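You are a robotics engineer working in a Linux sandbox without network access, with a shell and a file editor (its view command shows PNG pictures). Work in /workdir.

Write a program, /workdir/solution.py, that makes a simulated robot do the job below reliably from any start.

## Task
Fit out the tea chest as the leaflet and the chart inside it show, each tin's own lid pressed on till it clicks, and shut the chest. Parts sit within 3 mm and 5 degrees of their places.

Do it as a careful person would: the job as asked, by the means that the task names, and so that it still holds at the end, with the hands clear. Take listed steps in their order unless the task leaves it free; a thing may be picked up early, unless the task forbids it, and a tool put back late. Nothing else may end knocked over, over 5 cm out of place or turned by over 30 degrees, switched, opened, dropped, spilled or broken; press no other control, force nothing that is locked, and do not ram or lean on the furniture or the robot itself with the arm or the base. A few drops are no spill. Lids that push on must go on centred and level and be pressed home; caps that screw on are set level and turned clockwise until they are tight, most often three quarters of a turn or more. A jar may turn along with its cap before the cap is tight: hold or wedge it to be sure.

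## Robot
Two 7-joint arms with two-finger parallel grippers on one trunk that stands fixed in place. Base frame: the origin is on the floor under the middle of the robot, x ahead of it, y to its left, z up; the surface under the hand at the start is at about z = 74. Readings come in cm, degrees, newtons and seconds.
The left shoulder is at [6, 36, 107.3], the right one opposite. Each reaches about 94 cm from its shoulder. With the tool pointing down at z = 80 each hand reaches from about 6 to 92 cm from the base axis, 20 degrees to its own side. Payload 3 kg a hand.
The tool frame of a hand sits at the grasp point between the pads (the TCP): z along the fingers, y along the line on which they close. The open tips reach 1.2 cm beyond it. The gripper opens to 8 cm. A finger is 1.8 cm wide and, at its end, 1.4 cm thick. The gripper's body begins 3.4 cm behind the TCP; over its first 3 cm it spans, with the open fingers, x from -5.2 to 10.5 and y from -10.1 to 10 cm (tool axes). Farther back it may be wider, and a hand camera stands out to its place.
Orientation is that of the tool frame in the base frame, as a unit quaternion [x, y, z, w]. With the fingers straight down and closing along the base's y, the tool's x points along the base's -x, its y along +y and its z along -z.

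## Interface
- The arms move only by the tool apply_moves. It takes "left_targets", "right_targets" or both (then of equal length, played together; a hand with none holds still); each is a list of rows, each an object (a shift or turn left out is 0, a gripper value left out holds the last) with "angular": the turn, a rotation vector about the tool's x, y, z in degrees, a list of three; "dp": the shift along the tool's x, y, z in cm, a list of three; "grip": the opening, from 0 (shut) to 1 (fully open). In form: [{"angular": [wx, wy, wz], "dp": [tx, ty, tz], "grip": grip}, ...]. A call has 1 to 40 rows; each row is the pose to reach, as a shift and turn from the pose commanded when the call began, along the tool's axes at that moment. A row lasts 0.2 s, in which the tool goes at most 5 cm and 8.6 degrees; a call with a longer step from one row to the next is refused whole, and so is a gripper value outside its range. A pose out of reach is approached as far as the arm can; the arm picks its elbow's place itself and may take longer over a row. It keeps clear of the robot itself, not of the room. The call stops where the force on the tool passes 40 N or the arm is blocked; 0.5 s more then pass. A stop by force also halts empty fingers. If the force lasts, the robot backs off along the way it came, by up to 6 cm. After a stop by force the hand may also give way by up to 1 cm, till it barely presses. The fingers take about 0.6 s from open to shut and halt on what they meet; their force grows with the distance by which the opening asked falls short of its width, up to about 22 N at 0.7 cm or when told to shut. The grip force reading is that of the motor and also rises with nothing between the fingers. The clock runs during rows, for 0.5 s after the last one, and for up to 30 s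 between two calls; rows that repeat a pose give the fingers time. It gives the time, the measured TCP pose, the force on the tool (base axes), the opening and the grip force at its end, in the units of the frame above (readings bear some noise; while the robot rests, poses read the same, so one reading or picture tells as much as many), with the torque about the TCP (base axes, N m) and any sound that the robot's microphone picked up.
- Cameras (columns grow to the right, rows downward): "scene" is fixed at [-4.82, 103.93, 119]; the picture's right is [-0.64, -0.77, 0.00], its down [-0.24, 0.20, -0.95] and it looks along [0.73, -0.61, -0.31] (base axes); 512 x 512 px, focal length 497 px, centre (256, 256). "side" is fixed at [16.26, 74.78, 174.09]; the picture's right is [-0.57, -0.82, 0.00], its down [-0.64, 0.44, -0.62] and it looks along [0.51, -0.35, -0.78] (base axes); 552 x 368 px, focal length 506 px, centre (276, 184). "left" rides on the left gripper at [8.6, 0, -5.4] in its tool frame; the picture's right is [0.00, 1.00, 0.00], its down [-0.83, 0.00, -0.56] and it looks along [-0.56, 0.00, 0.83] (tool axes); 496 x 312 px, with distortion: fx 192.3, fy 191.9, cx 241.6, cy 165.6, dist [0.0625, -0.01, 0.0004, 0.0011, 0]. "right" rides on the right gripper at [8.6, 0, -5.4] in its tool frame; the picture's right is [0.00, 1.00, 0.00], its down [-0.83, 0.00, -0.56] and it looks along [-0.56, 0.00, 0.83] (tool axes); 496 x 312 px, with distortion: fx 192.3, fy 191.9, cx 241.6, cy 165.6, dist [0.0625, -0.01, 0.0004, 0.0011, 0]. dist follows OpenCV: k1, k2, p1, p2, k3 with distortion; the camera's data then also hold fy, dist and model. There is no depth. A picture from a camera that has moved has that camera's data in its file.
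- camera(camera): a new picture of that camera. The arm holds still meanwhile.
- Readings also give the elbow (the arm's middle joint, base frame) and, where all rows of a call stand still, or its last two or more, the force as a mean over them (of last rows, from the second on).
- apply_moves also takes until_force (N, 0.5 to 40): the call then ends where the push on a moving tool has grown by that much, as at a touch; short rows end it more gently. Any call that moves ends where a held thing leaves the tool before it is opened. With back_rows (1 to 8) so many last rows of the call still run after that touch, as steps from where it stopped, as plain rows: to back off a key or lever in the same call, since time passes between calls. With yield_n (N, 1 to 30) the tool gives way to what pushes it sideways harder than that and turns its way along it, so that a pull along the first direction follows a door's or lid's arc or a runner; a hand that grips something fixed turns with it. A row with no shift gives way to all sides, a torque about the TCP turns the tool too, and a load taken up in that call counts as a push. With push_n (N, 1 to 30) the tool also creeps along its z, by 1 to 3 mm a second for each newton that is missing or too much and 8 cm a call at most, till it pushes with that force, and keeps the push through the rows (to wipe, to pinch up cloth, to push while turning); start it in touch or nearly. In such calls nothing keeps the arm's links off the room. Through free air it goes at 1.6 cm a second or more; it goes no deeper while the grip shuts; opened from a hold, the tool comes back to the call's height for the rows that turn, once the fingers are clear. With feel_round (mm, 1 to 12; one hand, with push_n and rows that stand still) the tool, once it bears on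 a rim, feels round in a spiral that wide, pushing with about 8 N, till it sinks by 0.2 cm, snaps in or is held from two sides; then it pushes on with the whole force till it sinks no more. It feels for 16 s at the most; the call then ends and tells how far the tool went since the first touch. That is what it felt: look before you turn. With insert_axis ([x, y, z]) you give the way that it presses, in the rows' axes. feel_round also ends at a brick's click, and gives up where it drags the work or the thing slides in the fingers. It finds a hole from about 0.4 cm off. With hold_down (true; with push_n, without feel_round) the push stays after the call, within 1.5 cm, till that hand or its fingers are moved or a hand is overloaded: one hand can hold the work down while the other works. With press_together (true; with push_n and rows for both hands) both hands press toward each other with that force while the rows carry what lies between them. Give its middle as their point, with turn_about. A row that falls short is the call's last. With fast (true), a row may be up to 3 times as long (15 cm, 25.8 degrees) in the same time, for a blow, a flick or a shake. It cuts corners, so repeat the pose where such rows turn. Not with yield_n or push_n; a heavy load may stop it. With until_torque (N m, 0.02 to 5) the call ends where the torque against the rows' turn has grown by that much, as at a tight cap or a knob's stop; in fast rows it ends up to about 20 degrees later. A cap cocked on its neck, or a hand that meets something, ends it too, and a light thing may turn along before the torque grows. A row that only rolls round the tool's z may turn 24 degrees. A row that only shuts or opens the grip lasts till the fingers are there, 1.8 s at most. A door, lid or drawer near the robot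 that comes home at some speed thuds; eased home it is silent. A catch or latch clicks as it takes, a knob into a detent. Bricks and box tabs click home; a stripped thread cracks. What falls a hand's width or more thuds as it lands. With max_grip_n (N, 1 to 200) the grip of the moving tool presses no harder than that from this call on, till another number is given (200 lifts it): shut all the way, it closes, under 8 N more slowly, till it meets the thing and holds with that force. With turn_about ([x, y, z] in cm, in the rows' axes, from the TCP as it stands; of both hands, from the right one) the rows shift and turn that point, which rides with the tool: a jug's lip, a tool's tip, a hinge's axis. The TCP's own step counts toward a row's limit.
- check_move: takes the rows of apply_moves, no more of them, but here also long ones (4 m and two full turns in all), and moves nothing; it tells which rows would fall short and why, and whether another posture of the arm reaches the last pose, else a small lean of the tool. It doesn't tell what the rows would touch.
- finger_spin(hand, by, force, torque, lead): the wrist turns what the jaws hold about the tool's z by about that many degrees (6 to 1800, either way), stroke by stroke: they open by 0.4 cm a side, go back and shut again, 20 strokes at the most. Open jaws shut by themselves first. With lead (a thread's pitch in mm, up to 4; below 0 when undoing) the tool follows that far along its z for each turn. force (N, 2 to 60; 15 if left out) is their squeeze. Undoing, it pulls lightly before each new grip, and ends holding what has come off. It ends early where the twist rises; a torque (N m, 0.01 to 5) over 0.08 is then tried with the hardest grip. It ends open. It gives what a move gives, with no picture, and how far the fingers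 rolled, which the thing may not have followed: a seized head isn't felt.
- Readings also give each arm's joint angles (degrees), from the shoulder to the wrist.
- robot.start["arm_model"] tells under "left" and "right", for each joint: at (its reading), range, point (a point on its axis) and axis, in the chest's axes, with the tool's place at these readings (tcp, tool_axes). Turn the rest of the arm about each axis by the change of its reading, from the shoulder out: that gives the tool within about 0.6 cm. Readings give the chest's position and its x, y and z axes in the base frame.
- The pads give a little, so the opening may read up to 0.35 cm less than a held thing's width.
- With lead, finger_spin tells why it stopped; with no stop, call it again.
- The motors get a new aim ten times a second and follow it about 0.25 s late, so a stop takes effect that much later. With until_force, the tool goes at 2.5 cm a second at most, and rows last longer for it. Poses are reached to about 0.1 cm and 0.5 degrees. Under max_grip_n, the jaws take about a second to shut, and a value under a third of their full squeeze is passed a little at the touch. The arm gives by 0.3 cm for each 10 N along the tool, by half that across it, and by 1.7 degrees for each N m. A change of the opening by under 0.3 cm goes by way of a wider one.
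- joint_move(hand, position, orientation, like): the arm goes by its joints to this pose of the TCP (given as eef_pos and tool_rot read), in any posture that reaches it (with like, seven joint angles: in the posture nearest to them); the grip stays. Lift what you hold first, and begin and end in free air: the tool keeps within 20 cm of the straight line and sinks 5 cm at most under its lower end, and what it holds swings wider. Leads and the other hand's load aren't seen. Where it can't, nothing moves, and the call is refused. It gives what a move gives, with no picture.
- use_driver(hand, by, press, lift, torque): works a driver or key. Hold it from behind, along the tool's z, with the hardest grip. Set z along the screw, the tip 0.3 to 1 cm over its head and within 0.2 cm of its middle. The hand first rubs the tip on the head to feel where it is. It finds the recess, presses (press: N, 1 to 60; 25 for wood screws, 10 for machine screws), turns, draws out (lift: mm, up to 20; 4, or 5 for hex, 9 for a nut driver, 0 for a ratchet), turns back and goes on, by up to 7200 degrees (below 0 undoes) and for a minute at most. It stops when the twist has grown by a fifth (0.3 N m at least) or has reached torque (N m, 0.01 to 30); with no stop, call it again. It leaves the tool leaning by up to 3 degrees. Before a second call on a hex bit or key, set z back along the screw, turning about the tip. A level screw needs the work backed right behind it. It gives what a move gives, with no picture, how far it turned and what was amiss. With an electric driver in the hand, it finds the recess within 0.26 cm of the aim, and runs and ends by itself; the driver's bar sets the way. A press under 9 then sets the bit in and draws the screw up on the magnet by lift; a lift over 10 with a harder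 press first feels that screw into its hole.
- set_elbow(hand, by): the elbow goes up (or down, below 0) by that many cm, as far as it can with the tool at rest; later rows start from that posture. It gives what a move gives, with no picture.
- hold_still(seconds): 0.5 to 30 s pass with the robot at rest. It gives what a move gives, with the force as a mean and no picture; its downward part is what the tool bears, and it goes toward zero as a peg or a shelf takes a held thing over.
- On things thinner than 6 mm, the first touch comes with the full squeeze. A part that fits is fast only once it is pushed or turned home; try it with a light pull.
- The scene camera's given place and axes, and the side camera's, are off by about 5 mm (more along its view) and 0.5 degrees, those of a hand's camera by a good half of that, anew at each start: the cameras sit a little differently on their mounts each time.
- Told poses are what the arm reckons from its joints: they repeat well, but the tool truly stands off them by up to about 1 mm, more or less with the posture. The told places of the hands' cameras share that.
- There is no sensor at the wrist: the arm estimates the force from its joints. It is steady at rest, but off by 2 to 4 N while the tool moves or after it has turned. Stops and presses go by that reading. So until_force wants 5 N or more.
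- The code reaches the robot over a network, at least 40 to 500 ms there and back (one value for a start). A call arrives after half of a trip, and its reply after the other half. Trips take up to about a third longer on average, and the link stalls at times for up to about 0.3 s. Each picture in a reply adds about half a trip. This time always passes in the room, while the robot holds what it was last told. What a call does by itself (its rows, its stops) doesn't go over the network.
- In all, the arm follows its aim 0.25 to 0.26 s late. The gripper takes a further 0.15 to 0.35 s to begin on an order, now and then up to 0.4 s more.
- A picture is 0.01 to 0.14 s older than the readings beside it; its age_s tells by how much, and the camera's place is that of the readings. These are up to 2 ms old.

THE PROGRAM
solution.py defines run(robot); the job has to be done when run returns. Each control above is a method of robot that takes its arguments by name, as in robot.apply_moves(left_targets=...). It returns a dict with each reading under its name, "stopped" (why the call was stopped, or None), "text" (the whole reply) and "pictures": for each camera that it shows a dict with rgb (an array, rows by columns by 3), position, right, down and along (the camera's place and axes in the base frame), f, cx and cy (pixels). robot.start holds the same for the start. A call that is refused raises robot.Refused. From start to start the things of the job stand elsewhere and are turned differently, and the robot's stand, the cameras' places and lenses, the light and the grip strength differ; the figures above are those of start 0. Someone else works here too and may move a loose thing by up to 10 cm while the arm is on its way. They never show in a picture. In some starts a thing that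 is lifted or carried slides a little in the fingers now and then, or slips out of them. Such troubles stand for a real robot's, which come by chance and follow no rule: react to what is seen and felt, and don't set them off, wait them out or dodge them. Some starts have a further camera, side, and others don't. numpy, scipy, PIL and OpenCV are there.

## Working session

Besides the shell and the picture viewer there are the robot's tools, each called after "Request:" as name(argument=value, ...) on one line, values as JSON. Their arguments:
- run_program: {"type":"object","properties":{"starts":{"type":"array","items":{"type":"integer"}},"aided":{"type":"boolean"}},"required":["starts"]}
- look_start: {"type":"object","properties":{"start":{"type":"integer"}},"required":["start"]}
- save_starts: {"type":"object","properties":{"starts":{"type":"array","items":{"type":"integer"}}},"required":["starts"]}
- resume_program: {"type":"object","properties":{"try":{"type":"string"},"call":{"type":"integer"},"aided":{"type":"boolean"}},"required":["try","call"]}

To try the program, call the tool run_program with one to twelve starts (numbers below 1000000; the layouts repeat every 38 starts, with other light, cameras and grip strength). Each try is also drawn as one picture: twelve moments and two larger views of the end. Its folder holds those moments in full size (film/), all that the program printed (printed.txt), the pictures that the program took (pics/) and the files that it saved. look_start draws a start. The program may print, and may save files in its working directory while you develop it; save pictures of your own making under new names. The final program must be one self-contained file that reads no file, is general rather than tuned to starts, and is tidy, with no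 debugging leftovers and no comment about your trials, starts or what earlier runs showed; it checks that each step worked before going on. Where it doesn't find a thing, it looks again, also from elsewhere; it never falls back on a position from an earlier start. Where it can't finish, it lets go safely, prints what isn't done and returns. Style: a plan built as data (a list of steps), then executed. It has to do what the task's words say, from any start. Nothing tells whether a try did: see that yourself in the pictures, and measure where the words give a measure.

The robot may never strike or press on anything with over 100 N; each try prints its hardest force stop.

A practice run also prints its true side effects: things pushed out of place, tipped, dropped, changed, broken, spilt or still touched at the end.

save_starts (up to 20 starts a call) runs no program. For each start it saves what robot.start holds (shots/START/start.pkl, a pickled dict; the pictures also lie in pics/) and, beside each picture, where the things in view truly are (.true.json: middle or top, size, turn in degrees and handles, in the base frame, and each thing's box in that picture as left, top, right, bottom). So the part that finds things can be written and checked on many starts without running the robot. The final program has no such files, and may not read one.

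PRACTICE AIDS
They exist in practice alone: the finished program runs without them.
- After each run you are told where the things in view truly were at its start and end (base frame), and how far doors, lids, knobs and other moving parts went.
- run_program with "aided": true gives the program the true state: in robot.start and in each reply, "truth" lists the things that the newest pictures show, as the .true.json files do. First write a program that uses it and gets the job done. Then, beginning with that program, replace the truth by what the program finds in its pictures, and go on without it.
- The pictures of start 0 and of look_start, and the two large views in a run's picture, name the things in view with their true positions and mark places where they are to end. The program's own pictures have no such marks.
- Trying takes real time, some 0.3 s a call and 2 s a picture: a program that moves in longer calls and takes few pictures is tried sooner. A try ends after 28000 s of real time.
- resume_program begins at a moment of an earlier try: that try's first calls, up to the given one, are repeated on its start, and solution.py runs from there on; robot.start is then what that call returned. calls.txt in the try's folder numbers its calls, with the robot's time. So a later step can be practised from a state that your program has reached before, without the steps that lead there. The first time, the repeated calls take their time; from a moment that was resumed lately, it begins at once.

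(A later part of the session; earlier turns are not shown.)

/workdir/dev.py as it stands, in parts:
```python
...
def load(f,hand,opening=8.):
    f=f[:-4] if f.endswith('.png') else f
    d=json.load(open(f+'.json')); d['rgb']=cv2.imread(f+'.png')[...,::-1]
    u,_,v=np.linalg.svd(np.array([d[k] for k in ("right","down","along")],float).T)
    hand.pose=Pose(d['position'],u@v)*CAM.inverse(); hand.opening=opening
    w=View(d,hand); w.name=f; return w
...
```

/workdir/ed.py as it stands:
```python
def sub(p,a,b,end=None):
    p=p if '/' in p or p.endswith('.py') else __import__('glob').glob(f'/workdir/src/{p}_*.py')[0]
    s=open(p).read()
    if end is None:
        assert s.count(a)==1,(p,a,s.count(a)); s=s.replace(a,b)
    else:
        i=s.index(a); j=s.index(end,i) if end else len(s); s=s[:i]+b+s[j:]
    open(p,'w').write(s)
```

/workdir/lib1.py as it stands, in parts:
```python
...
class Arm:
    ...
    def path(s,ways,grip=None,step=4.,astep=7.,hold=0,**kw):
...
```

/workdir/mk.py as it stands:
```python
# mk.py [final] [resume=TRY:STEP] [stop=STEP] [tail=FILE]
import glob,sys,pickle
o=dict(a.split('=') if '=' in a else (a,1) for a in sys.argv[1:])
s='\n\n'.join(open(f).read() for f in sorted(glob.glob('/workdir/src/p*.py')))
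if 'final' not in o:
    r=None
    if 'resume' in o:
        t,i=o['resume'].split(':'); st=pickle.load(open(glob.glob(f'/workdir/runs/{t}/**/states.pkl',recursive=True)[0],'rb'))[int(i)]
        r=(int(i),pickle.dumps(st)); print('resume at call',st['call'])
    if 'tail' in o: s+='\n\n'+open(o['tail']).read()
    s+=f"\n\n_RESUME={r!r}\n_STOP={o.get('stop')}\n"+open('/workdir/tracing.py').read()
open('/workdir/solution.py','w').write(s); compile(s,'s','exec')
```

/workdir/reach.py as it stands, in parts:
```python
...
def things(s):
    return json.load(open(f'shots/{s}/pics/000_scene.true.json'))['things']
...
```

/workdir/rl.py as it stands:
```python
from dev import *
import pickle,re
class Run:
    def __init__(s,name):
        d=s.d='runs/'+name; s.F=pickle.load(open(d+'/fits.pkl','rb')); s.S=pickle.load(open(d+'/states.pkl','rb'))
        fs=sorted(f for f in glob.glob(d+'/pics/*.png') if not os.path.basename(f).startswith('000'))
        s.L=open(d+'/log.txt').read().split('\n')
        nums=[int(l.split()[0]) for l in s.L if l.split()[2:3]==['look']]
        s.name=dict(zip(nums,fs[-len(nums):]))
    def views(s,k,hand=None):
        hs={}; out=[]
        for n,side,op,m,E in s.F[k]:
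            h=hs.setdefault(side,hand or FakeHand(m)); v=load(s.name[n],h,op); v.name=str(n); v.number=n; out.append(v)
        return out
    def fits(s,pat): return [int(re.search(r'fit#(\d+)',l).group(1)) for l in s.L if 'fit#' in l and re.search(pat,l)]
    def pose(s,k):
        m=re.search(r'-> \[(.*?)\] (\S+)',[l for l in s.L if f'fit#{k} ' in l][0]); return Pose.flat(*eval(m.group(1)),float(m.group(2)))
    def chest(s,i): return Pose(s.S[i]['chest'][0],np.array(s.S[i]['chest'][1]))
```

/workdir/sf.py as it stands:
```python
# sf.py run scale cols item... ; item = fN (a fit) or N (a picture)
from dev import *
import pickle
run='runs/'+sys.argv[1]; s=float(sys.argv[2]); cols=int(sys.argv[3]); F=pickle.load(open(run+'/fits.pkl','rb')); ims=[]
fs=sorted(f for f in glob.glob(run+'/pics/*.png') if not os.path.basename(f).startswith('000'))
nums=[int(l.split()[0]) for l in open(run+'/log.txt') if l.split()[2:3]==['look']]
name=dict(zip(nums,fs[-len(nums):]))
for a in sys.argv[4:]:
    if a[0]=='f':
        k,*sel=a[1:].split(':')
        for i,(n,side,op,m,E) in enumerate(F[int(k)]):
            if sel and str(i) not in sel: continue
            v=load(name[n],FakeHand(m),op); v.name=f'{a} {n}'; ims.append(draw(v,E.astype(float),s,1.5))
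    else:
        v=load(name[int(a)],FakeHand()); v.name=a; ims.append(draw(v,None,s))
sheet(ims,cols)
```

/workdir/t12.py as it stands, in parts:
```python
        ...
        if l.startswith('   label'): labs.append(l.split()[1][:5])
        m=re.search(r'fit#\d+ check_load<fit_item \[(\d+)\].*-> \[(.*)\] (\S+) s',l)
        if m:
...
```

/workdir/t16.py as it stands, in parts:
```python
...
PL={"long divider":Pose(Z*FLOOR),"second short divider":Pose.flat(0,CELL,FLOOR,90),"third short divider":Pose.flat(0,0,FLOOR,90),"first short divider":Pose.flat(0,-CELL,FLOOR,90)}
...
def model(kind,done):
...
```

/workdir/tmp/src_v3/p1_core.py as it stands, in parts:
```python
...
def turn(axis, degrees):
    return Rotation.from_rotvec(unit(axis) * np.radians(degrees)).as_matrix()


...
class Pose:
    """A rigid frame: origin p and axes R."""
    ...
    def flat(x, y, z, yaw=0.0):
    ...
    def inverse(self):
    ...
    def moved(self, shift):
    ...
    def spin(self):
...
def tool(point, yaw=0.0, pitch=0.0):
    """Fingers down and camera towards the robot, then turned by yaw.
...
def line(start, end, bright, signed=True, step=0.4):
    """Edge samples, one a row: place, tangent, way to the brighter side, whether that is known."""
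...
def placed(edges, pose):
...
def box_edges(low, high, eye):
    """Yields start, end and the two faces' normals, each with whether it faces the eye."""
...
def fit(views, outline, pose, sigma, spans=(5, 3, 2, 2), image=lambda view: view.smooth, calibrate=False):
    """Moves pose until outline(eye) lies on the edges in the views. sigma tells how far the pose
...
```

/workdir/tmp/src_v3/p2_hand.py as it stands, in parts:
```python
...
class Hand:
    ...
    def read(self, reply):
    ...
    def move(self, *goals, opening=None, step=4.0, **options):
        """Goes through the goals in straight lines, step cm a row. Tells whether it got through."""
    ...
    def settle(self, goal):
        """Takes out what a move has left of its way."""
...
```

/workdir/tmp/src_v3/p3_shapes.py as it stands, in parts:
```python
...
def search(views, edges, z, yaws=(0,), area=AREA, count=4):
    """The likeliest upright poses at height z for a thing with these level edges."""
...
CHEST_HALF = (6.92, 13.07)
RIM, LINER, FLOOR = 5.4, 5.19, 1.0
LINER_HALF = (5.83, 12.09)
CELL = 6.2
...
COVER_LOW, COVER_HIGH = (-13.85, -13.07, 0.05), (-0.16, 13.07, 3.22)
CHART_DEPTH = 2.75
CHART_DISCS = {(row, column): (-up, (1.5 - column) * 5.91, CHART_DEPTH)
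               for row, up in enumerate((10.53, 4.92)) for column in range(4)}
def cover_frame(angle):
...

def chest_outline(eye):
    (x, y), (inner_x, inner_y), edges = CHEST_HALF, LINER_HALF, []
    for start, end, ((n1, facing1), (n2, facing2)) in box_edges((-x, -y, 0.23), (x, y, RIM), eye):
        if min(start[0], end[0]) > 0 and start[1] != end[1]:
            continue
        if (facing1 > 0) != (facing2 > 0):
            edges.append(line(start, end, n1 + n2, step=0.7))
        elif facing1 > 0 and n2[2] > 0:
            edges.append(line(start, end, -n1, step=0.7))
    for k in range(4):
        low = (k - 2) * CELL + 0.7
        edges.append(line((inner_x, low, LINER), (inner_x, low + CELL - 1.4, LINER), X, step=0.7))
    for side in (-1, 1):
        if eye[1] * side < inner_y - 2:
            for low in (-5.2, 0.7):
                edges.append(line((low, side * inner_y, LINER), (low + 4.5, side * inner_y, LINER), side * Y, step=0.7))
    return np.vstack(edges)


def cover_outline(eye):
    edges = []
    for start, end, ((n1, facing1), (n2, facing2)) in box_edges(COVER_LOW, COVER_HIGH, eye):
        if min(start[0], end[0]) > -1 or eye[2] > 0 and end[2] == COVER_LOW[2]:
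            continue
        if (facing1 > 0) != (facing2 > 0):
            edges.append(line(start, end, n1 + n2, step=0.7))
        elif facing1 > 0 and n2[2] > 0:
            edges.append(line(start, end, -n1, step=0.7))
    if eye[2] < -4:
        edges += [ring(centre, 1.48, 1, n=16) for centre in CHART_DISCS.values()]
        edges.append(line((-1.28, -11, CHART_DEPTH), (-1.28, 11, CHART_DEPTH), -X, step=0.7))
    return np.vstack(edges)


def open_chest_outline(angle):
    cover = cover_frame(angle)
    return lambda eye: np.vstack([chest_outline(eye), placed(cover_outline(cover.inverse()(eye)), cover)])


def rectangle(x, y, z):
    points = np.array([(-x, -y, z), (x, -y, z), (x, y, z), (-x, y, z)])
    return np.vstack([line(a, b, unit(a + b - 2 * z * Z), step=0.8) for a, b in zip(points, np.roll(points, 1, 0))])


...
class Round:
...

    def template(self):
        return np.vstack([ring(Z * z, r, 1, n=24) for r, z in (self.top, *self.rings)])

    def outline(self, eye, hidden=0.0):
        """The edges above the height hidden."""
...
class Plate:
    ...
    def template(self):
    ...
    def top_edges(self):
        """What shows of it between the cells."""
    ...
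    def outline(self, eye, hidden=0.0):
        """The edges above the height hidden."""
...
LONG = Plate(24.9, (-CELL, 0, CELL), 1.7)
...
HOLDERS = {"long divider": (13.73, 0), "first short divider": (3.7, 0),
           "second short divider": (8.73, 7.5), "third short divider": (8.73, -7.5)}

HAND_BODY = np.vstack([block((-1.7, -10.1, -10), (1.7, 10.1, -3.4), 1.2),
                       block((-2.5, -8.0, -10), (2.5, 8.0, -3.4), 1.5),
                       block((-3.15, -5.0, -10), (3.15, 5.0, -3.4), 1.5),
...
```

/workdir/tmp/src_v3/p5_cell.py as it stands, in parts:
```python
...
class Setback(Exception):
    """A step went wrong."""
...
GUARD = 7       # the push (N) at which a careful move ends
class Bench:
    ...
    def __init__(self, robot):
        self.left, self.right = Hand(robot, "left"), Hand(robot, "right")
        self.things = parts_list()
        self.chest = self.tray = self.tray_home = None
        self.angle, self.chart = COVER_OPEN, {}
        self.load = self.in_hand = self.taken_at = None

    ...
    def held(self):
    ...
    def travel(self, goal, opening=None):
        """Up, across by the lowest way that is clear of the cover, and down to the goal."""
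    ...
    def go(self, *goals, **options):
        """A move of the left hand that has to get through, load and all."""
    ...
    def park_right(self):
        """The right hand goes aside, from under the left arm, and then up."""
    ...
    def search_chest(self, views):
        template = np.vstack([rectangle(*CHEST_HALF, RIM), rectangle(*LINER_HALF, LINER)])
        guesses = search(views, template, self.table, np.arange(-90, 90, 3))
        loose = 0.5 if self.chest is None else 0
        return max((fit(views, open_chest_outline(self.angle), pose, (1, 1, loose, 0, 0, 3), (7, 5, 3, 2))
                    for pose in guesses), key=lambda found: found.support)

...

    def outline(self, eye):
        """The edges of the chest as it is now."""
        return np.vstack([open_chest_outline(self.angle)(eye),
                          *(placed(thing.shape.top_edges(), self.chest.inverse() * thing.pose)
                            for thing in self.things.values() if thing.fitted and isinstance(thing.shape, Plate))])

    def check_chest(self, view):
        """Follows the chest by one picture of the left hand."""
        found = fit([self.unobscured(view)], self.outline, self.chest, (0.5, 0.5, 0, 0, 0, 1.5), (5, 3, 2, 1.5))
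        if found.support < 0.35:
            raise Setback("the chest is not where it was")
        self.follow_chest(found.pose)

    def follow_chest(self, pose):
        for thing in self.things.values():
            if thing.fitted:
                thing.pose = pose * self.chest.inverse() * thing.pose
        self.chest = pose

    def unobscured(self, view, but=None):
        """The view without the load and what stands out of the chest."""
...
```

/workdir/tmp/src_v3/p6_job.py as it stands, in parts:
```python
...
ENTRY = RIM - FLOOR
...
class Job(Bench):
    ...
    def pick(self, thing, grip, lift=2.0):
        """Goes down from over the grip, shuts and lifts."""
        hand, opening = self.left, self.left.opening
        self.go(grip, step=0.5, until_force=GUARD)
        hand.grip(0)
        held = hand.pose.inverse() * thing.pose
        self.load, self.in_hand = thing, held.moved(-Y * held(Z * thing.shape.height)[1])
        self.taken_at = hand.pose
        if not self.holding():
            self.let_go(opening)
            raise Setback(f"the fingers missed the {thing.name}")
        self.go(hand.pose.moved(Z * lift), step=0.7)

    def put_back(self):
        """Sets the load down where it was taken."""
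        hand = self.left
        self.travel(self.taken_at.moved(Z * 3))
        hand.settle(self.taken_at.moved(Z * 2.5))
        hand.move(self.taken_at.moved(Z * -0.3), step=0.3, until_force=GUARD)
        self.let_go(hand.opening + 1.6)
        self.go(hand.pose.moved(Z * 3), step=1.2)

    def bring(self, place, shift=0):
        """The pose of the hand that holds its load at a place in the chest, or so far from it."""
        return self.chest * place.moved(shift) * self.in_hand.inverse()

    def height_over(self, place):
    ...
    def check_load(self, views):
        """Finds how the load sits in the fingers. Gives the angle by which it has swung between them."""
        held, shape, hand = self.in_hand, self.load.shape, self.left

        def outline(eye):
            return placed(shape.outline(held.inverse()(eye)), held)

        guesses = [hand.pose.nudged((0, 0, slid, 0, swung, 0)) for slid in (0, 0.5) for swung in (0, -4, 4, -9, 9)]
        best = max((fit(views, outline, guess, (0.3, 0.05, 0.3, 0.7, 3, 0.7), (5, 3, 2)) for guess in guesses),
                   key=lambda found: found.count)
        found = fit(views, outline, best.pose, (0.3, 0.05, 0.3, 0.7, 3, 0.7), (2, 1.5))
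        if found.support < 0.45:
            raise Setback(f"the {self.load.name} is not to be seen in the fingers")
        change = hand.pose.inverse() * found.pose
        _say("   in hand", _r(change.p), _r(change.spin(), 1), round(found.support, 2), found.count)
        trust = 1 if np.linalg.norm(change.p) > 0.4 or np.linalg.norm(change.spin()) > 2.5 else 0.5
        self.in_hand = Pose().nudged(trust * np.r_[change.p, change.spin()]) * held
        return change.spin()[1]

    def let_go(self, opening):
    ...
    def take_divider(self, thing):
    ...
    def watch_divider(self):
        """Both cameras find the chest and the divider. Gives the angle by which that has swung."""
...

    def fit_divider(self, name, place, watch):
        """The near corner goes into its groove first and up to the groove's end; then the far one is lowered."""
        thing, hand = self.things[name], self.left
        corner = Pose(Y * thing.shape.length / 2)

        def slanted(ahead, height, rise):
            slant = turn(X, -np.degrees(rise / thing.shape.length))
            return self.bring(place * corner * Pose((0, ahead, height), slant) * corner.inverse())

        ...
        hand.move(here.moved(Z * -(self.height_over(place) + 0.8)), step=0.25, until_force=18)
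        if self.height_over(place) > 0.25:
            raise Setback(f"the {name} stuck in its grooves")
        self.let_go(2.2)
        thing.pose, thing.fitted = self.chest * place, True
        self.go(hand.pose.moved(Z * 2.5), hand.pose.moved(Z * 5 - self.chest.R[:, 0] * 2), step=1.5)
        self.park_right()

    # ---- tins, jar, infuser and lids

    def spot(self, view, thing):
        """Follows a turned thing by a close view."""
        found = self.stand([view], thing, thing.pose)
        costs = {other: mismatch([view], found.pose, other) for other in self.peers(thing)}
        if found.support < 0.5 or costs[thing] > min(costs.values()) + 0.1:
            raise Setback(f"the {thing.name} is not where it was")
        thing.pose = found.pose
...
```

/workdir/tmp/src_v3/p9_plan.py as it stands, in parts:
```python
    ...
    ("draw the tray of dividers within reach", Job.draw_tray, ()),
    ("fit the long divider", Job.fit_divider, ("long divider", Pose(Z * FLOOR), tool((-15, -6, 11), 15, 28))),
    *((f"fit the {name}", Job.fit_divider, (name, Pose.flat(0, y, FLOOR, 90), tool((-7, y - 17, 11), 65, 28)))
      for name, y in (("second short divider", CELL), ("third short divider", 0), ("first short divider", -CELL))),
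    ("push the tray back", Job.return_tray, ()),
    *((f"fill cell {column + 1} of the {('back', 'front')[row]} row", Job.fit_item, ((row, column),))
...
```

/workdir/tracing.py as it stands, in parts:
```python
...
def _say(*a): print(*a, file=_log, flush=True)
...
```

View /workdir/tmp/a.png

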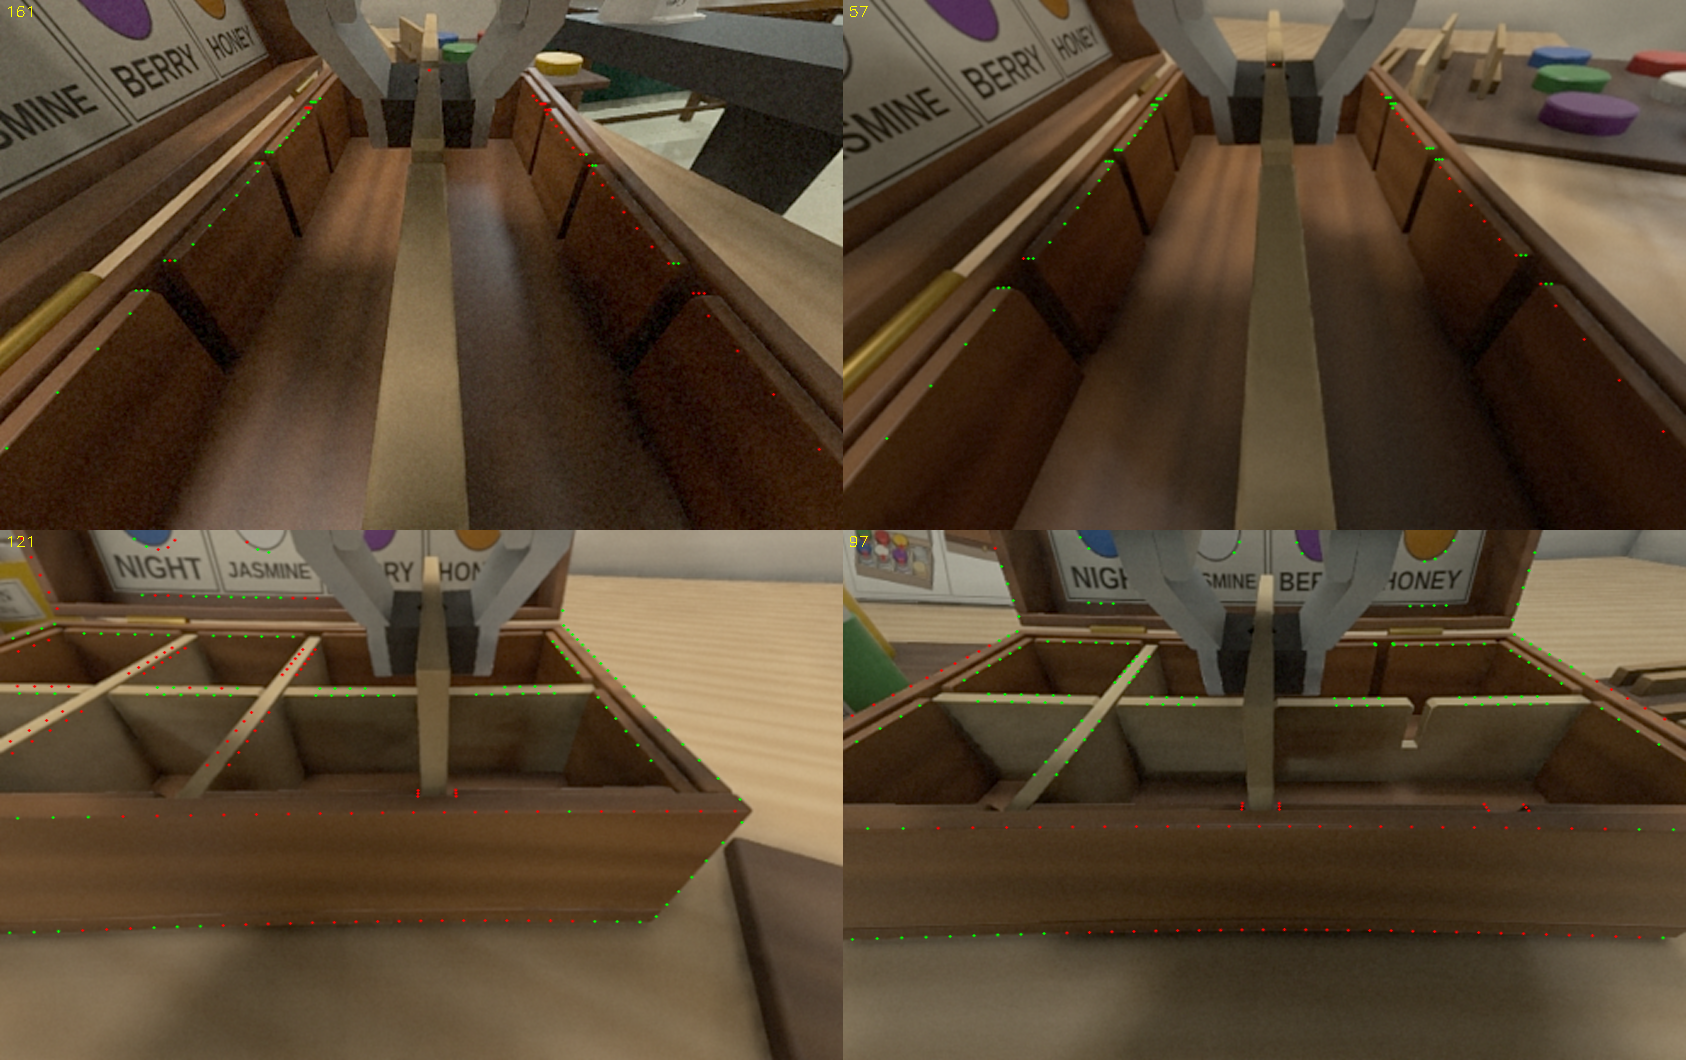

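```bash
cd /workdir; cat > t18.py <<'EOF'
exec(open('t16.py').read().split('out={}')[0])
for name in sorted(os.path.basename(d) for d in glob.glob('runs/0*') if d[5:8] in('018','020','010')):
    r=Run(name); step=None; row=[]
    for i,l in enumerate(r.L):
        if l.startswith('==='): step=int(l.split()[2])
        if 'fit#' in l and 'check_chest<watch' in l:
            k=int(re.search(r'fit#(\d+)',l).group(1)); v=r.views(k)[0]; ch=r.chest(step); done=list(PL)[:step-2]
            f=fit([v],model('nmc',done),ch,(0.5,0.5,0.3,0,0,1.5),(5,3,2,1.5))
            row.append(f'{step}:{f.pose.p[2]-ch.p[2]:.2f}/{f.support:.2f}')
    print(name,'z %.2f'%r.chest(1).p[2],np.round(r.S[1]['lm'][0],2),*row)
EOF
python t18.py
```

```text
010_start0 z 73.96 [-0.17  0.31 -0.75]
018_start13 z 74.03 [0.18 0.11 0.32] 2:0.02/0.96 2:0.01/0.97 3:0.04/0.08 3:-0.01/0.09
018_start28 z 74.04 [-0.02 -0.18 -0.16] 2:0.07/1.00 2:0.06/0.97 3:-0.02/0.69 3:-0.00/0.58 4:0.00/0.74 4:-0.00/0.68 5:0.03/0.81 5:0.07/0.67
018_start37 z 73.96 [-0.33  0.08 -0.43] 2:0.08/0.99 2:0.07/0.99
018_start8 z 74.10 [-0.35  0.23 -0.32] 2:0.05/0.99 2:0.01/0.93 3:0.02/0.73 3:-0.00/0.64 4:0.01/0.73 4:0.01/0.67 5:0.01/0.79 5:0.01/0.75
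020_start13 z 74.00 [0.15 0.11 0.33] 2:0.02/0.96 2:-0.00/0.96 2:0.02/0.96 2:0.02/0.94
020_start23 z 73.96 [-0.15 -0.2  -0.1 ] 2:0.12/0.91 2:0.05/0.88 2:0.09/0.99 2:0.10/0.89 2:0.13/0.91 2:0.06/0.91 2:0.10/0.91 2:0.11/0.86
```

```bash
cd /workdir; python - <<'EOF'
from ed import sub
sub('p3','LINER_HALF = (5.83, 12.09)','LINER_HALF = (5.88, 12.09)')
sub('p3','def chest_outline(eye):','''def chest_outline(eye):
    (x, y), (inner_x, inner_y), edges = CHEST_HALF, LINER_HALF, []
    for start, end, ((n1, facing1), (n2, facing2)) in box_edges((-x, -y, 0.23), (x, y, RIM), eye):
        if start[1] != end[1] and (start[0] > 0 or eye[0] > OVERHEAD):
            continue
        if (facing1 > 0) != (facing2 > 0):
            edges.append(line(start, end, n1 + n2, step=0.7))
        elif facing1 > 0 and n2[2] > 0:
            edges.append(line(start, end, -n1, step=0.7))
    for side in (-1, 1):
        if side > 0 or eye[0] > OVERHEAD:
            for low in np.arange(-2, 2) * CELL + 0.7:
                edges.append(line((side * inner_x, low, LINER), (side * inner_x, low + 4.8, LINER), side * X, step=0.7))
        if eye[1] * side < inner_y - 2:
            for low in (-5.2, 0.7):
                edges.append(line((low, side * inner_y, LINER), (low + 4.5, side * inner_y, LINER), side * Y, step=0.7))
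    return np.vstack(edges)


''','def cover_outline')
sub('p3','def open_chest_outline(angle):','''def open_chest_outline(angle, eye):
    cover = cover_frame(angle)
    if eye[0] > OVERHEAD:
        return chest_outline(eye)
    return np.vstack([chest_outline(eye), placed(cover_outline(cover.inverse()(eye)), cover)])


''','def rectangle')
sub('p3','''CHART_DEPTH = 2.75
''','''OVERHEAD = -3.0     # an eye behind this x sees the chest from above rather than from the front
CHART_DEPTH = 2.75
''')
sub('p3','''    def template(self):
        return rectangle(self.radius, self.length / 2, self.height)

''','''    def groove_edges(self):
        """What shows of its empty grooves."""
        y, z = self.length / 2, LINER - FLOOR
        return np.vstack([line((x, side * (y - 0.36), z), (x, side * (y - 0.02), z), x * X, step=0.1)
                          for x in (-0.48, 0.48) for side in (-1, 1)])

''')
sub('p3','''           "second short divider": (8.73, 7.5), "third short divider": (8.73, -7.5)}
''','''           "second short divider": (8.73, 7.5), "third short divider": (8.73, -7.5)}
GROOVES = {"long divider": Pose(Z * FLOOR), "second short divider": Pose.flat(0, CELL, FLOOR, 90),
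           "third short divider": Pose.flat(0, 0, FLOOR, 90), "first short divider": Pose.flat(0, -CELL, FLOOR, 90)}
''')
sub('p5','''        return max((fit(views, open_chest_outline(self.angle), pose,''','''        return max((fit(views, self.outline, pose,''')
sub('p5','    def outline(self, eye):','''    def outline(self, eye):
        """The edges of the chest as it is now."""
        edges = [open_chest_outline(self.angle, eye)]
        for name, place in GROOVES.items():
            divider = self.things[name]
            if divider.fitted or eye[0] > OVERHEAD:
                edges.append(placed(divider.shape.top_edges() if divider.fitted else divider.shape.groove_edges(), place))
        return np.vstack(edges)

    def check_chest(self, view):
        """Follows the chest by one picture of the left hand."""
        found = fit([self.unobscured(view)], self.outline, self.chest, (0.5, 0.5, 0.05, 0, 0, 1.5), (5, 3, 2, 1.5))
        if found.support < 0.35:
            raise Setback("the chest is not where it was")
        self.follow_chest(Pose((*found.pose.p[:2], self.table), found.pose.R))

''','    def follow_chest')
sub('p5','self.load = self.in_hand = self.taken_at = None','self.load = self.in_hand = self.taken_from = None')
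sub('p6','''        self.taken_at = hand.pose
''','''        self.taken_from = self.held()
''')
sub('p6','    def put_back(self):','''    def put_back(self):
        """Sets the load down where it was taken, feeling from side to side for a holder."""
        hand, goal = self.left, self.taken_from * self.in_hand.inverse()
        self.travel(goal.moved(Z * 3))
        hand.settle(goal.moved(Z * 2))
        feeling = [goal.moved(Z * z + goal.R[:, 1] * 0.2 * (-1) ** k) for k, z in enumerate(np.arange(1.5, 0.6, -0.15))]
        hand.move(*feeling, goal.moved(Z * 0.5), goal.moved(Z * -0.3), step=0.15, until_force=GUARD + 3)
        self.let_go(hand.opening + 1.6)
        self.go(hand.pose.moved(Z * 3), step=1.2)

''','    def bring')
sub('p6','''        trust = 1 if np.linalg.norm(change.p) > 0.4 or np.linalg.norm(change.spin()) > 2.5 else 0.5
''','''        trust = 1 if len(views) > 1 or np.linalg.norm(change.p) > 0.4 or np.linalg.norm(change.spin()) > 2.5 else 0.5
''')
sub('p6','    def fit_divider(self, name, place, watch):','''    def start_divider(self, place, feel):
        """The near corner goes into its groove and up to the groove's end; then the far one is lowered.
        Each feels so far to either side for its groove. Tells whether both are in."""
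        hand, length = self.left, self.load.shape.length
        corner = Pose(Y * length / 2)

        def slanted(ahead, height, rise, near=0.0, far=0.0):
            slant = turn(Z, np.degrees((far - near) / length)) @ turn(X, -np.degrees(rise / length))
            return self.bring(place * corner * Pose((near, ahead, ENTRY + height), slant) * corner.inverse())

        self.watch_divider()
        self.go(slanted(-0.15, 0.3, 1.1), step=0.7)
        hand.settle(slanted(-0.15, 0.3, 1.1))
        hand.move(slanted(-0.15, -0.2, 1.1), slanted(-0.15, -0.3, 1.1, near=feel), slanted(-0.15, -0.4, 1.1, near=-feel),
                  slanted(-0.15, -0.5, 1.1), slanted(0.2, -0.55, 1.1), slanted(0.2, -0.6, 1.1), slanted(0.2, -0.65, 0.45),
                  slanted(0.2, -0.65, 0.3, far=feel), slanted(0.2, -0.65, 0.15, far=-feel), slanted(0.2, -0.7, 0),
                  slanted(0.1, -1.1, 0), step=0.15, until_force=14)
        swung = self.watch_divider()
        return abs(np.radians(swung)) * length < 0.7 and self.height_over(place) < ENTRY - 0.6

    def fit_divider(self, name, watch):
        thing, place, hand = self.things[name], GROOVES[name], self.left
        if thing.fitted:
            return
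        if not self.load:
            self.take_divider(thing)
        self.travel(self.bring(place.moved((-1, 0, ENTRY + 0.9))))
        self.right.move((self.chest * watch).moved((-4, -15, 3)), self.chest * watch,
                        opening=0 if thing.shape is LONG else 8)
        for feel in (0, 0.2, 0.3):
            if self.start_divider(place, feel):
                break
            _say("   note missed")
            self.go(hand.pose.moved(Z * 2), step=0.7)
        else:
            raise Setback(f"the {name} missed its grooves")
        hand.move(hand.pose.moved(Z * -(self.height_over(place) + 0.8)), step=0.25, until_force=18)
        if self.height_over(place) > 0.25:
            raise Setback(f"the {name} stuck in its grooves")
        self.let_go(2.2)
        thing.pose, thing.fitted = self.chest * place, True
        self.go(hand.pose.moved(Z * 2.5), hand.pose.moved(Z * 5 - self.chest.R[:, 0] * 2), step=1.5)
        self.park_right()

''','    # ---- tins, jar')
sub('p9','''    ("fit the long divider",''','''    ("fit the long divider", Job.fit_divider, ("long divider", tool((-15, -6, 11), 15, 28))),
    *((f"fit the {name}", Job.fit_divider, (name, tool((-7, place.p[1] - 17, 11), 65, 28)))
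      for name, place in GROOVES.items() if "short" in name),
''','    ("push the tray back"')
EOF
grep -n "open_chest_outline\|\.template()" src/*.py; python mk.py
```

```text
src/p3_shapes.py:96:def open_chest_outline(angle, eye):
src/p5_cell.py:170:        edges = [open_chest_outline(self.angle, eye)]
src/p5_cell.py:210:        guesses = search(views, model.template(), self.table + TRAY_TOP, area=area, count=count)
```

Request:
run_program(starts=[23,13,37])

```text
start 23: the program ran to its end; ended at 750 s after 450 calls; force stops 0; side effects: none; picture: runs/021_start23/film.png
truly, at the start (base frame, cm): tea chest middle [72.7, 28.4, 76.7], turned -108.0 degrees; long divider middle [87.4, -4.3, 76.9], turned -91.0 degrees; short divider middle [82.6, 3.4, 76.9], turned -91.0 degrees; short divider middle [82.2, -11.6, 76.9], turned -91.0 degrees; short divider middle [77.4, -4.0, 76.9], turned -91.0 degrees; green tea tin middle [73.0, 49.4, 78.0], turned -104.0 degrees; red tea tin middle [64.0, 66.6, 78.0], turned -90.0 degrees; yellow tea tin middle [82.0, 58.0, 78.0], turned -76.0 degrees; blue tea tin middle [64.0, 49.4, 78.0], turned -104.0 degrees; white tea tin middle [73.0, 66.6, 78.0], turned -90.0 degrees; purple tea tin middle [64.0, 58.0, 78.0], turned -76.0 degrees; tea infuser middle [82.0, 66.6, 78.2], turned 180.0 degrees; small honey jar middle [73.0, 58.0, 78.1], turned -90.0 degrees; green tin lid middle [70.7, -3.9, 75.6], turned 179.0 degrees; red tin lid middle [61.9, -12.9, 75.6], turned 179.0 degrees; yellow tin lid middle [62.4, 5.5, 75.6], turned 179.0 degrees
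truly, at the end (base frame, cm): tea chest middle [72.7, 28.3, 76.7], turned -108.0 degrees; long divider middle [72.7, 28.3, 77.0], turned -108.0 degrees; short divider middle [74.6, 34.2, 77.0], turned -18.0 degrees; short divider middle [72.7, 28.3, 77.0], turned -18.0 degrees; short divider middle [70.8, 22.4, 77.0], turned -18.0 degrees; green tea tin middle [78.4, 36.3, 78.1], turned -107.0 degrees; red tea tin middle [76.6, 30.2, 78.1], turned -106.0 degrees; yellow tea tin middle [74.7, 24.2, 78.1], turned -108.0 degrees; blue tea tin middle [72.6, 38.0, 78.1], turned -108.0 degrees; white tea tin middle [70.7, 32.1, 78.1], turned -109.0 degrees; purple tea tin middle [68.8, 26.3, 78.1], turned -109.0 degrees; tea infuser middle [72.8, 18.4, 78.3], turned 132.0 degrees; small honey jar middle [67.0, 20.3, 78.2], turned -109.0 degrees; green tin lid middle [78.4, 36.3, 80.9], turned -149.0 degrees; red tin lid middle [76.6, 30.2, 80.9], turned -142.0 degrees; yellow tin lid middle [74.7, 24.2, 80.9], turned 126.0 degrees
Trying to fill cell 1 of the back row: the green tin is not where it was.
Trying to fill cell 4 of the front row: the honey jar has turned in the fingers.
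The tea chest is fitted out and shut.

start 13: the program ran to its end; ended at 843 s after 419 calls; force stops 0; side effects: none; picture: runs/021_start13/film.png
truly, at the start (base frame, cm): tea chest middle [69.2, 27.2, 76.7], turned -113.0 degrees; long divider middle [87.5, -4.5, 76.9], turned -90.0 degrees; short divider middle [82.5, 3.0, 76.9], turned -90.0 degrees; short divider middle [82.5, -12.0, 76.9], turned -90.0 degrees; short divider middle [77.5, -4.5, 76.9], turned -90.0 degrees; green tea tin middle [73.0, 49.4, 78.0], turned -104.0 degrees; red tea tin middle [64.0, 66.6, 78.0], turned -90.0 degrees; yellow tea tin middle [82.0, 58.0, 78.0], turned -76.0 degrees; blue tea tin middle [64.0, 49.4, 78.0], turned -104.0 degrees; white tea tin middle [73.0, 66.6, 78.0], turned -90.0 degrees; purple tea tin middle [64.0, 58.0, 78.0], turned -76.0 degrees; tea infuser middle [82.0, 66.6, 78.2], turned 180.0 degrees; small honey jar middle [73.0, 58.0, 78.1], turned -90.0 degrees; green tin lid middle [70.8, -4.5, 75.6], turned 180.0 degrees; red tin lid middle [62.2, -13.7, 75.6], turned 180.0 degrees; yellow tin lid middle [62.2, 4.7, 75.6], turned 180.0 degrees
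truly, at the end (base frame, cm): tea chest middle [69.1, 27.2, 76.7], turned -113.0 degrees; long divider middle [69.2, 27.2, 77.0], turned -113.0 degrees; short divider middle [71.6, 33.0, 77.0], turned -23.0 degrees; short divider middle [69.1, 27.3, 77.0], turned -23.0 degrees; short divider middle [66.8, 21.5, 77.0], turned -23.0 degrees; green tea tin middle [75.7, 34.6, 78.1], turned -113.0 degrees; red tea tin middle [73.2, 28.9, 78.1], turned -113.0 degrees; yellow tea tin middle [70.8, 23.1, 78.1], turned -114.0 degrees; blue tea tin middle [69.8, 37.1, 78.1], turned -124.0 degrees; white tea tin middle [67.5, 31.3, 78.1], turned -113.0 degrees; purple tea tin middle [65.2, 25.6, 78.1], turned -113.0 degrees; tea infuser middle [68.4, 17.5, 78.3], turned 126.0 degrees; small honey jar middle [62.8, 19.8, 78.2], turned -113.0 degrees; green tin lid middle [75.7, 34.6, 80.9], turned -152.0 degrees; red tin lid middle [62.6, -14.1, 75.6], turned -179.0 degrees; yellow tin lid middle [62.3, 4.6, 75.6], turned -180.0 degrees
Trying to press the red lid on: the left hand was short of its goal.
Trying to press the red lid on: the left hand was short of its goal.
Trying to press the red lid on: the left hand was short of its goal.
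Trying to press the red lid on: the left hand was short of its goal.
Not done: press the red lid on; press the yellow lid on; press the blue lid on; press the white lid on; press the purple lid on; shut the chest

start 37: the program ran to its end; ended at 674 s after 451 calls; force stops 0; side effects: none; picture: runs/021_start37/film.png
truly, at the start (base frame, cm): tea chest middle [76.4, 29.3, 76.7], turned -93.0 degrees; long divider middle [87.5, -4.5, 76.9], turned -90.0 degrees; short divider middle [82.5, 3.0, 76.9], turned -90.0 degrees; short divider middle [82.5, -12.0, 76.9], turned -90.0 degrees; short divider middle [77.5, -4.5, 76.9], turned -90.0 degrees; green tea tin middle [74.4, 50.6, 78.0], turned -99.0 degrees; red tea tin middle [63.8, 66.8, 78.0], turned -85.0 degrees; yellow tea tin middle [82.5, 60.0, 78.0], turned -71.0 degrees; blue tea tin middle [65.4, 49.7, 78.0], turned -99.0 degrees; white tea tin middle [72.7, 67.7, 78.0], turned -85.0 degrees; purple tea tin middle [64.6, 58.3, 78.0], turned -71.0 degrees; tea infuser middle [81.7, 68.6, 78.2], turned -175.0 degrees; small honey jar middle [73.5, 59.1, 78.1], turned -85.0 degrees; green tin lid middle [70.8, -4.5, 75.6], turned 180.0 degrees; red tin lid middle [62.2, -13.7, 75.6], turned 180.0 degrees; yellow tin lid middle [62.2, 4.7, 75.6], turned 180.0 degrees
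truly, at the end (base frame, cm): tea chest middle [76.5, 29.5, 76.7], turned -93.0 degrees; long divider middle [76.5, 29.5, 77.0], turned -93.0 degrees; short divider middle [76.9, 35.7, 77.0], turned -3.0 degrees; short divider middle [76.5, 29.4, 77.0], turned -3.0 degrees; short divider middle [76.2, 23.2, 77.0], turned -3.0 degrees; green tea tin middle [80.1, 38.7, 78.1], turned -92.0 degrees; red tea tin middle [79.9, 32.4, 78.1], turned -92.0 degrees; yellow tea tin middle [79.5, 26.3, 78.1], turned -94.0 degrees; blue tea tin middle [74.0, 39.0, 78.1], turned -93.0 degrees; white tea tin middle [73.6, 32.6, 78.1], turned -93.0 degrees; purple tea tin middle [73.3, 26.6, 78.1], turned -93.0 degrees; tea infuser middle [79.2, 20.0, 78.3], turned 143.0 degrees; small honey jar middle [73.0, 20.4, 78.2], turned -94.0 degrees; green tin lid middle [80.1, 38.7, 80.9], turned -133.0 degrees; red tin lid middle [79.9, 32.4, 80.9], turned -126.0 degrees; yellow tin lid middle [79.5, 26.3, 80.9], turned 143.0 degrees
Trying to press the white lid on: the white lid does not stand where it was put.
The tea chest is fitted out and shut.
```

```bash
cd /workdir; python rs.py 021 | cut -c1-420; grep -h "probe" runs/021_start13/log.txt | cut -c1-120
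```

```text
##### runs/021_start13
  8    in hand [-0.18, 0.05, 0.04] [0.1, 3.3, -0.0] 0.79 63
  9    in hand [-0.07, -0.02, 0.05] [0.1, 2.1, -0.0] 0.79 62
  16 328 l travel<look_from<take_round n21 p[50.6, -6.7, 84.3] c[-4.09, -38.54, 10.26] h-9 F[0.7, 0.0, 1.2] w6.88 ['left hand out of reach, approached as far as the arm can: row 15 (row 15: the arm would meet the other arm; short by 2.
  16 !!! setback the left hand was short of its goal
  16 352 l travel<look_from<press_on n19 p[51.4, -9.1, 84.2] c[-2.49, -40.47, 10.18] h-10 F[0.4, -0.1, -1.3] w5.1 ['left hand out of reach, approached as far as the arm can: row 6 (row 6: the arm would meet the other arm; short by 1.6 
  16 !!! setback the left hand was short of its goal
  16 382 l travel<look_from<press_on n19 p[51.2, -9.1, 84.2] c[-2.64, -40.47, 10.18] h-10 F[-0.9, 0.0, -0.6] w5.08 ['left hand out of reach, approached as far as the arm can: row 6 (row 6: the arm would meet the other arm; short by 1.4
  16 !!! setback the left hand was short of its goal
  16 412 l travel<look_from<press_on n19 p[51.4, -9.3, 84.2] c[-2.45, -40.59, 10.21] h-10 F[-0.5, 0.4, -0.7] w5.08 ['left hand out of reach, approached as far as the arm can: row 6 (row 6: the arm would meet the other arm; short by 1.6
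  16 !!! setback the left hand was short of its goal
  off gret:[-.02,.01] redt:[-.09,.09] yelt:[.04,-.01] inf[:[-.04,.02] blut:[-.11,.09] whit:[.03,.02] purt:[.1,.04] honj:[.04,-.05] grel:[.04,-.16] grel:[-.01,-.0]
  least support search_chest=0.16@0 calibrate=0.83@0 check_chest=0.65@7 slide_tray=0.77@1 take_divider=0.56@2 watch_divider=0.67@5 check_load=0.73@5 stand=0.69@7 centre=0.68@8 press_on=0.92@15 survey=0.86@16
##### runs/021_start23
  4 100 l fit_divider n17 {'until_force': 18} p[70.8, 29.0, 78.4] c[-1.85, 0.06, 4.45] h-17 F[-1.6, 1.2, 11.5] w0.55 
  7 !!! setback the green tin is not where it was
  8    in hand [-0.2, 0.02, -0.03] [0.4, 2.9, -0.1] 0.8 65
  14 !!! setback the honey jar has turned in the fingers
  16 355 l press_on<fit_lid n7 {'until_force': 20} p[76.4, 30.3, 81.8] c[3.18, 3.08, 7.81] h27 F[-4.6, 0.4, 15.4] w5.1 ['heard: snap']
  17    in hand [0.2, 0.0, -0.15] [0.1, -4.3, -0.0] 0.62 23
  17  note tight [0.46] 1.27
  21  cover 0.658266255663218 0.8648648648648649
  off gret:[.04,.03] redt:[-.03,.02] yelt:[.05,-.06] inf[:[.01,-.04] blut:[.04,-.05] whit:[.05,-.02] purt:[.0,-.0] honj:[.07,-.05] grel:[-.07,.02] redl:[.0,-.04] yell:[.02,-.15] blul:[.01,-.09] whil:[.01,-.02] purl:[.04,-.17] purl:[-.08,-.02]
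  least support search_chest=0.18@0 calibrate=0.83@0 check_chest=0.72@8 slide_tray=0.77@1 take_divider=0.67@2 watch_divider=0.66@5 check_load=0.62@17 stand=0.17@7 survey=0.71@14 centre=0.72@13 press_on=0.67@19
##### runs/021_start37
  4  98 l fit_divider n17 {'until_force': 18} p[74.4, 29.4, 78.5] c[-1.95, -0.07, 4.48] h-3 F[-5.9, 0.9, 14.8] w0.53 
  5 118 l fit_divider n17 {'until_force': 18} p[74.0, 23.2, 78.5] c[-2.02, -6.35, 4.54] h-3 F[-4.9, 1.9, 15.7] w0.53 
  16 322 l press_on<fit_lid n9 {'until_force': 20} p[79.8, 32.4, 81.7] c[3.29, 3.09, 7.73] h42 F[-4.0, -0.4, 13.6] w5.09 ['heard: snap']
  19 !!! setback the white lid does not stand where it was put
  21 445 l shut_chest n5 p[68.0, 29.9, 82.0] c[-8.38, 0.09, 7.97] h-3 F[-1.4, 0.3, 10.9] w1.48 
  21  cover 0.5990190986681901 0.8873239436619719
  off gret:[.02,.0] redt:[.08,-.0] yelt:[.07,.02] inf[:[.01,.01] blut:[.08,.09] whit:[.09,-.01] purt:[-.01,.01] honj:[.02,-.04] grel:[-.07,.06] redl:[.1,-.0] yell:[-.0,.11] blul:[.06,.2] blul:[.0,.04] whil:[-.09,-.17] whil:[-.03,-.1] purl:[-.0,.01]
  least support search_chest=0.13@0 calibrate=0.87@0 check_chest=0.65@7 slide_tray=0.8@1 take_divider=0.79@2 watch_divider=0.67@5 check_load=0.7@3 stand=0.69@7 centre=0.39@19 press_on=0.7@16 survey=0.96@19
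   probe green tin [3.14, 9.27, 0.99] [-0.04, 0.0, 0.01] 0.7142857142857143
   probe red tin [3.09, 3.15, 1.12] [-0.05, 0.01, 0.02] 0.22807017543859648
   probe yellow tin [3.09, -3.05, 1.02] [0.06, 0.04, -0.02] 0.6964285714285714
   probe infuser [3.08, -9.29, 1.04] [0.07, -0.0, -0.01] 0.6444444444444445
   probe blue tin [-3.2, 9.32, 0.99] [0.09, 0.02, -0.01] 0.625
   probe white tin [-3.13, 3.17, 1.02] [0.06, 0.06, -0.01] 0.7321428571428571
   probe purple tin [-3.05, -3.11, 0.98] [-0.04, 0.0, 0.01] 0.6666666666666666
   probe honey jar [-3.07, -9.35, 0.98] [-0.05, -0.01, 0.01] 0.7291666666666666
   probe green lid [3.14, 9.11, 6.22] [0.12, -0.19, -0.02] 0.5833333333333334
   probe green lid [3.09, 9.26, 6.19] [0.1, -0.03, -0.02] 0.5
```

```bash
cd /workdir; sed -n '/=== step 11 /,/=== step 12 /p' runs/021_start13/log.txt | cut -c1-190 | sed 's/<fit_item//; s/<insert//' | head -70
```

```text
=== step 11 after call 214: fill cell 1 of the front row
215 l travel<look_from<find_label n8  p[64.2, 49.4, 84.6] c[-13.22, 18.45, 10.59] h-40 F[0.4, -0.3, -1.0] w7.98   
216 l look look_from<find_label<take_round
      fit#90 stand<spot<find_label [216] d[-0.08, 0.02, -0.02] r[0.0, 0.0, 0.0] -> [64.11, 49.35, 74.91] 0.0 s0.86 n83 
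      fit#91 stand<spot<find_label [216] d[-0.01, 0.01, 0.0] r[0.0, 0.0, 0.0] -> [64.09, 49.35, 74.93] 0.0 s0.83 n80 
   label -15.25644851976034
217 l travel<look_from<find_label n11  p[64.2, 49.3, 84.6] c[-13.2, 18.41, 10.55] h40 F[-0.8, -1.4, -1.7] w7.98   
218 l look look_from<find_label<take_round
      fit#92 stand<spot<find_label [218] d[-0.04, 0.08, -0.01] r[0.0, 0.0, 0.0] -> [64.07, 49.44, 74.92] -15.3 s0.75 n73 
      fit#93 stand<spot<find_label [218] d[-0.0, -0.0, 0.0] r[0.0, 0.0, 0.0] -> [64.07, 49.44, 74.93] -15.3 s0.77 n75 
   label -13.909086215483285
   grip -19.999999999999996 8.000000000000057 1.3804625405085011 0.6364225266460295
219 l travel<look_from<take_round n10  p[64.1, 49.5, 84.4] c[-13.4, 18.49, 10.36] h-35 F[-1.0, 0.0, -2.7] w6.58   
220 l look look_from<take_round
      fit#94 stand<spot<take_round [220] d[0.07, -0.08, -0.01] r[0.0, 0.0, 0.0] -> [64.12, 49.34, 74.92] -14.6 s0.89 n86 
      fit#95 stand<spot<take_round [220] d[-0.01, 0.0, 0.0] r[0.0, 0.0, 0.0] -> [64.11, 49.35, 74.93] -14.6 s0.84 n81 
221 l take_round n1  p[64.1, 49.3, 83.3] c[-13.3, 18.37, 9.26] h-35 F[-0.7, 0.0, -1.0] w6.58   
222 l pick<take_round n5 {'until_force': 7} p[64.2, 49.4, 80.9] c[-13.23, 18.44, 6.87] h-35 F[1.5, 0.2, -0.6] w6.58   
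223 l grip<pick<take_round n1  p[64.1, 49.4, 80.9] c[-13.32, 18.45, 6.83] h-35 F[0.6, -0.3, -0.7] w4.82   
224 l pick<take_round n3  p[64.1, 49.4, 82.9] c[-13.33, 18.42, 8.84] h-35 F[0.6, 0.5, -1.4] w4.82   
225 l travel<look_from n5  p[67.2, 38.1, 88.5] c[-6.08, 9.27, 14.5] h-43 F[-0.2, 0.8, 0.1] w4.82   
226 l look look_from
      fit#96 check_chest [226] d[0.02, 0.04, 0.01] r[0.0, 0.0, 0.0] -> [69.31, 27.26, 74.04] -22.7 s0.84 n162 
      fit#97 check_load [226] d[0.01, -0.01, -0.0] r[-0.0, -0.0, 0.0] -> [67.08, 38.24, 88.58] 137.1 s0.84 n66 
   in hand [0.2, -0.03, -0.08] [0.0, -0.1, -0.0] 0.84 66
   held label 12.020769794303305
227 l insert n6  p[70.1, 37.0, 85.9] c[-3.05, 9.28, 11.84] h-55 F[0.8, 0.1, -1.3] w4.82   
228 l insert n10 {'until_force': 7} p[70.1, 36.9, 81.2] c[-2.97, 9.23, 7.21] h-55 F[0.4, -0.5, -0.5] w4.82   
229 l settle<set_down n1  p[70.1, 37.0, 81.3] c[-3.02, 9.26, 7.23] h-55 F[0.2, -0.1, -0.1] w4.82   
230 l set_down n5 {'until_force': 5} p[70.1, 37.0, 80.9] c[-3.04, 9.24, 6.89] h-55 F[-0.6, 0.0, 0.5] w4.82  stopped in row 5 (left hand): F 
231 l grip<let_go<release n1  p[70.0, 37.0, 80.9] c[-3.14, 9.27, 6.87] h-55 F[0.2, 0.5, 0.5] w5.72   
232 l look release
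   probe blue tin [-3.2, 9.32, 0.99] [0.09, 0.02, -0.01] 0.625
233 l release n4  p[70.1, 37.1, 82.9] c[-3.08, 9.37, 8.84] h-55 F[-0.9, 0.1, -1.2] w5.72   
234 l travel<look_from<centre n2  p[68.2, 37.6, 85.4] c[-5.04, 9.15, 11.34] h-55 F[0.3, 0.9, -0.7] w5.72   
235 l look look_from<centre
      fit#98 check_chest<centre [235] d[0.02, -0.05, -0.03] r[0.0, 0.0, -0.0] -> [69.31, 27.2, 74.0] -22.7 s0.74 n167 
      fit#99 centre [235] d[-0.09, 0.14, 0.0] r[0.0, 0.0, 0.0] -> [69.98, 37.11, 75.03] -22.6 s0.84 n48 
   off blue tin [-0.11, 0.09]
    cpu 1.1
=== step 12 after call 235: fill cell 2 of the front row
```

```bash
cd /workdir; grep -h "label" runs/021_start*/log.txt | grep -v "find_label\|<" | awk '{ if ($1=="held") printf "H%.1f  ", $3; else if ($2=="None") printf "None "; else printf "%.1f ", $2 }'; echo; grep -n -B6 "turned in the fingers" runs/021_start23/log.txt | cut -c1-170; python sf.py 021_start13 2 1 226; cp tmp/a.png tmp/b.png; N=$(grep -B6 "turned in the fingers" runs/021_start23/log.txt | grep "l look" | awk '{print $1}'); python sf.py 021_start23 2 1 $N; python -c "
import cv2,numpy as np
a,b=cv2.imread('tmp/b.png'),cv2.imread('tmp/a.png'); cv2.imwrite('tmp/a.png',np.hstack([a[:450,200:800],b[:450,200:800]]))"
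```

```text
-14.0 -15.0 H1.3  1.0 -0.0 H0.1  15.5 14.7 H-0.3  -15.3 -13.9 H12.0  0.4 0.1 H-0.4  14.1 15.0 H-0.8  0.5 0.0 H0.4  -16.7 -18.4 H0.4  1.3 -0.2 H-1.9  15.4 14.7 H0.5  -14.5 -14.4 H1.6  0.3 0.1 H1.4  13.9 15.1 H0.7  0.0 -0.5 H-120.9  H2.6  -8.3 -9.8 H0.4  6.6 5.9 H-0.4  21.2 20.2 H-1.0  -9.3 -8.5 H-1.0  6.1 5.6 H0.0  19.6 21.2 H-1.6  6.1 5.6 H1.8  
531-307 l travel<look_from<insert n20  p[63.8, 21.4, 88.7] c[-6.21, -9.28, 14.69] h-63 F[0.2, 0.0, -2.0] w4.49   
532-308 l look look_from<insert<fit_item
533-      fit#133 check_chest<insert<fit_item [308] d[-0.03, 0.0, 0.01] r[0.0, 0.0, 0.1] -> [72.5, 28.33, 74.0] -17.8 s0.96 n135 
534-      fit#134 check_load<insert<fit_item [308] d[-0.0, -0.01, 0.0] r[-0.0, 0.1, 0.0] -> [63.68, 21.45, 88.69] 116.7 s0.82 n60 
535-   in hand [0.07, -0.06, -0.02] [0.2, 0.1, -0.0] 0.82 60
536-   held label -120.94600017615069
537:!!! setback the honey jar has turned in the fingers
```

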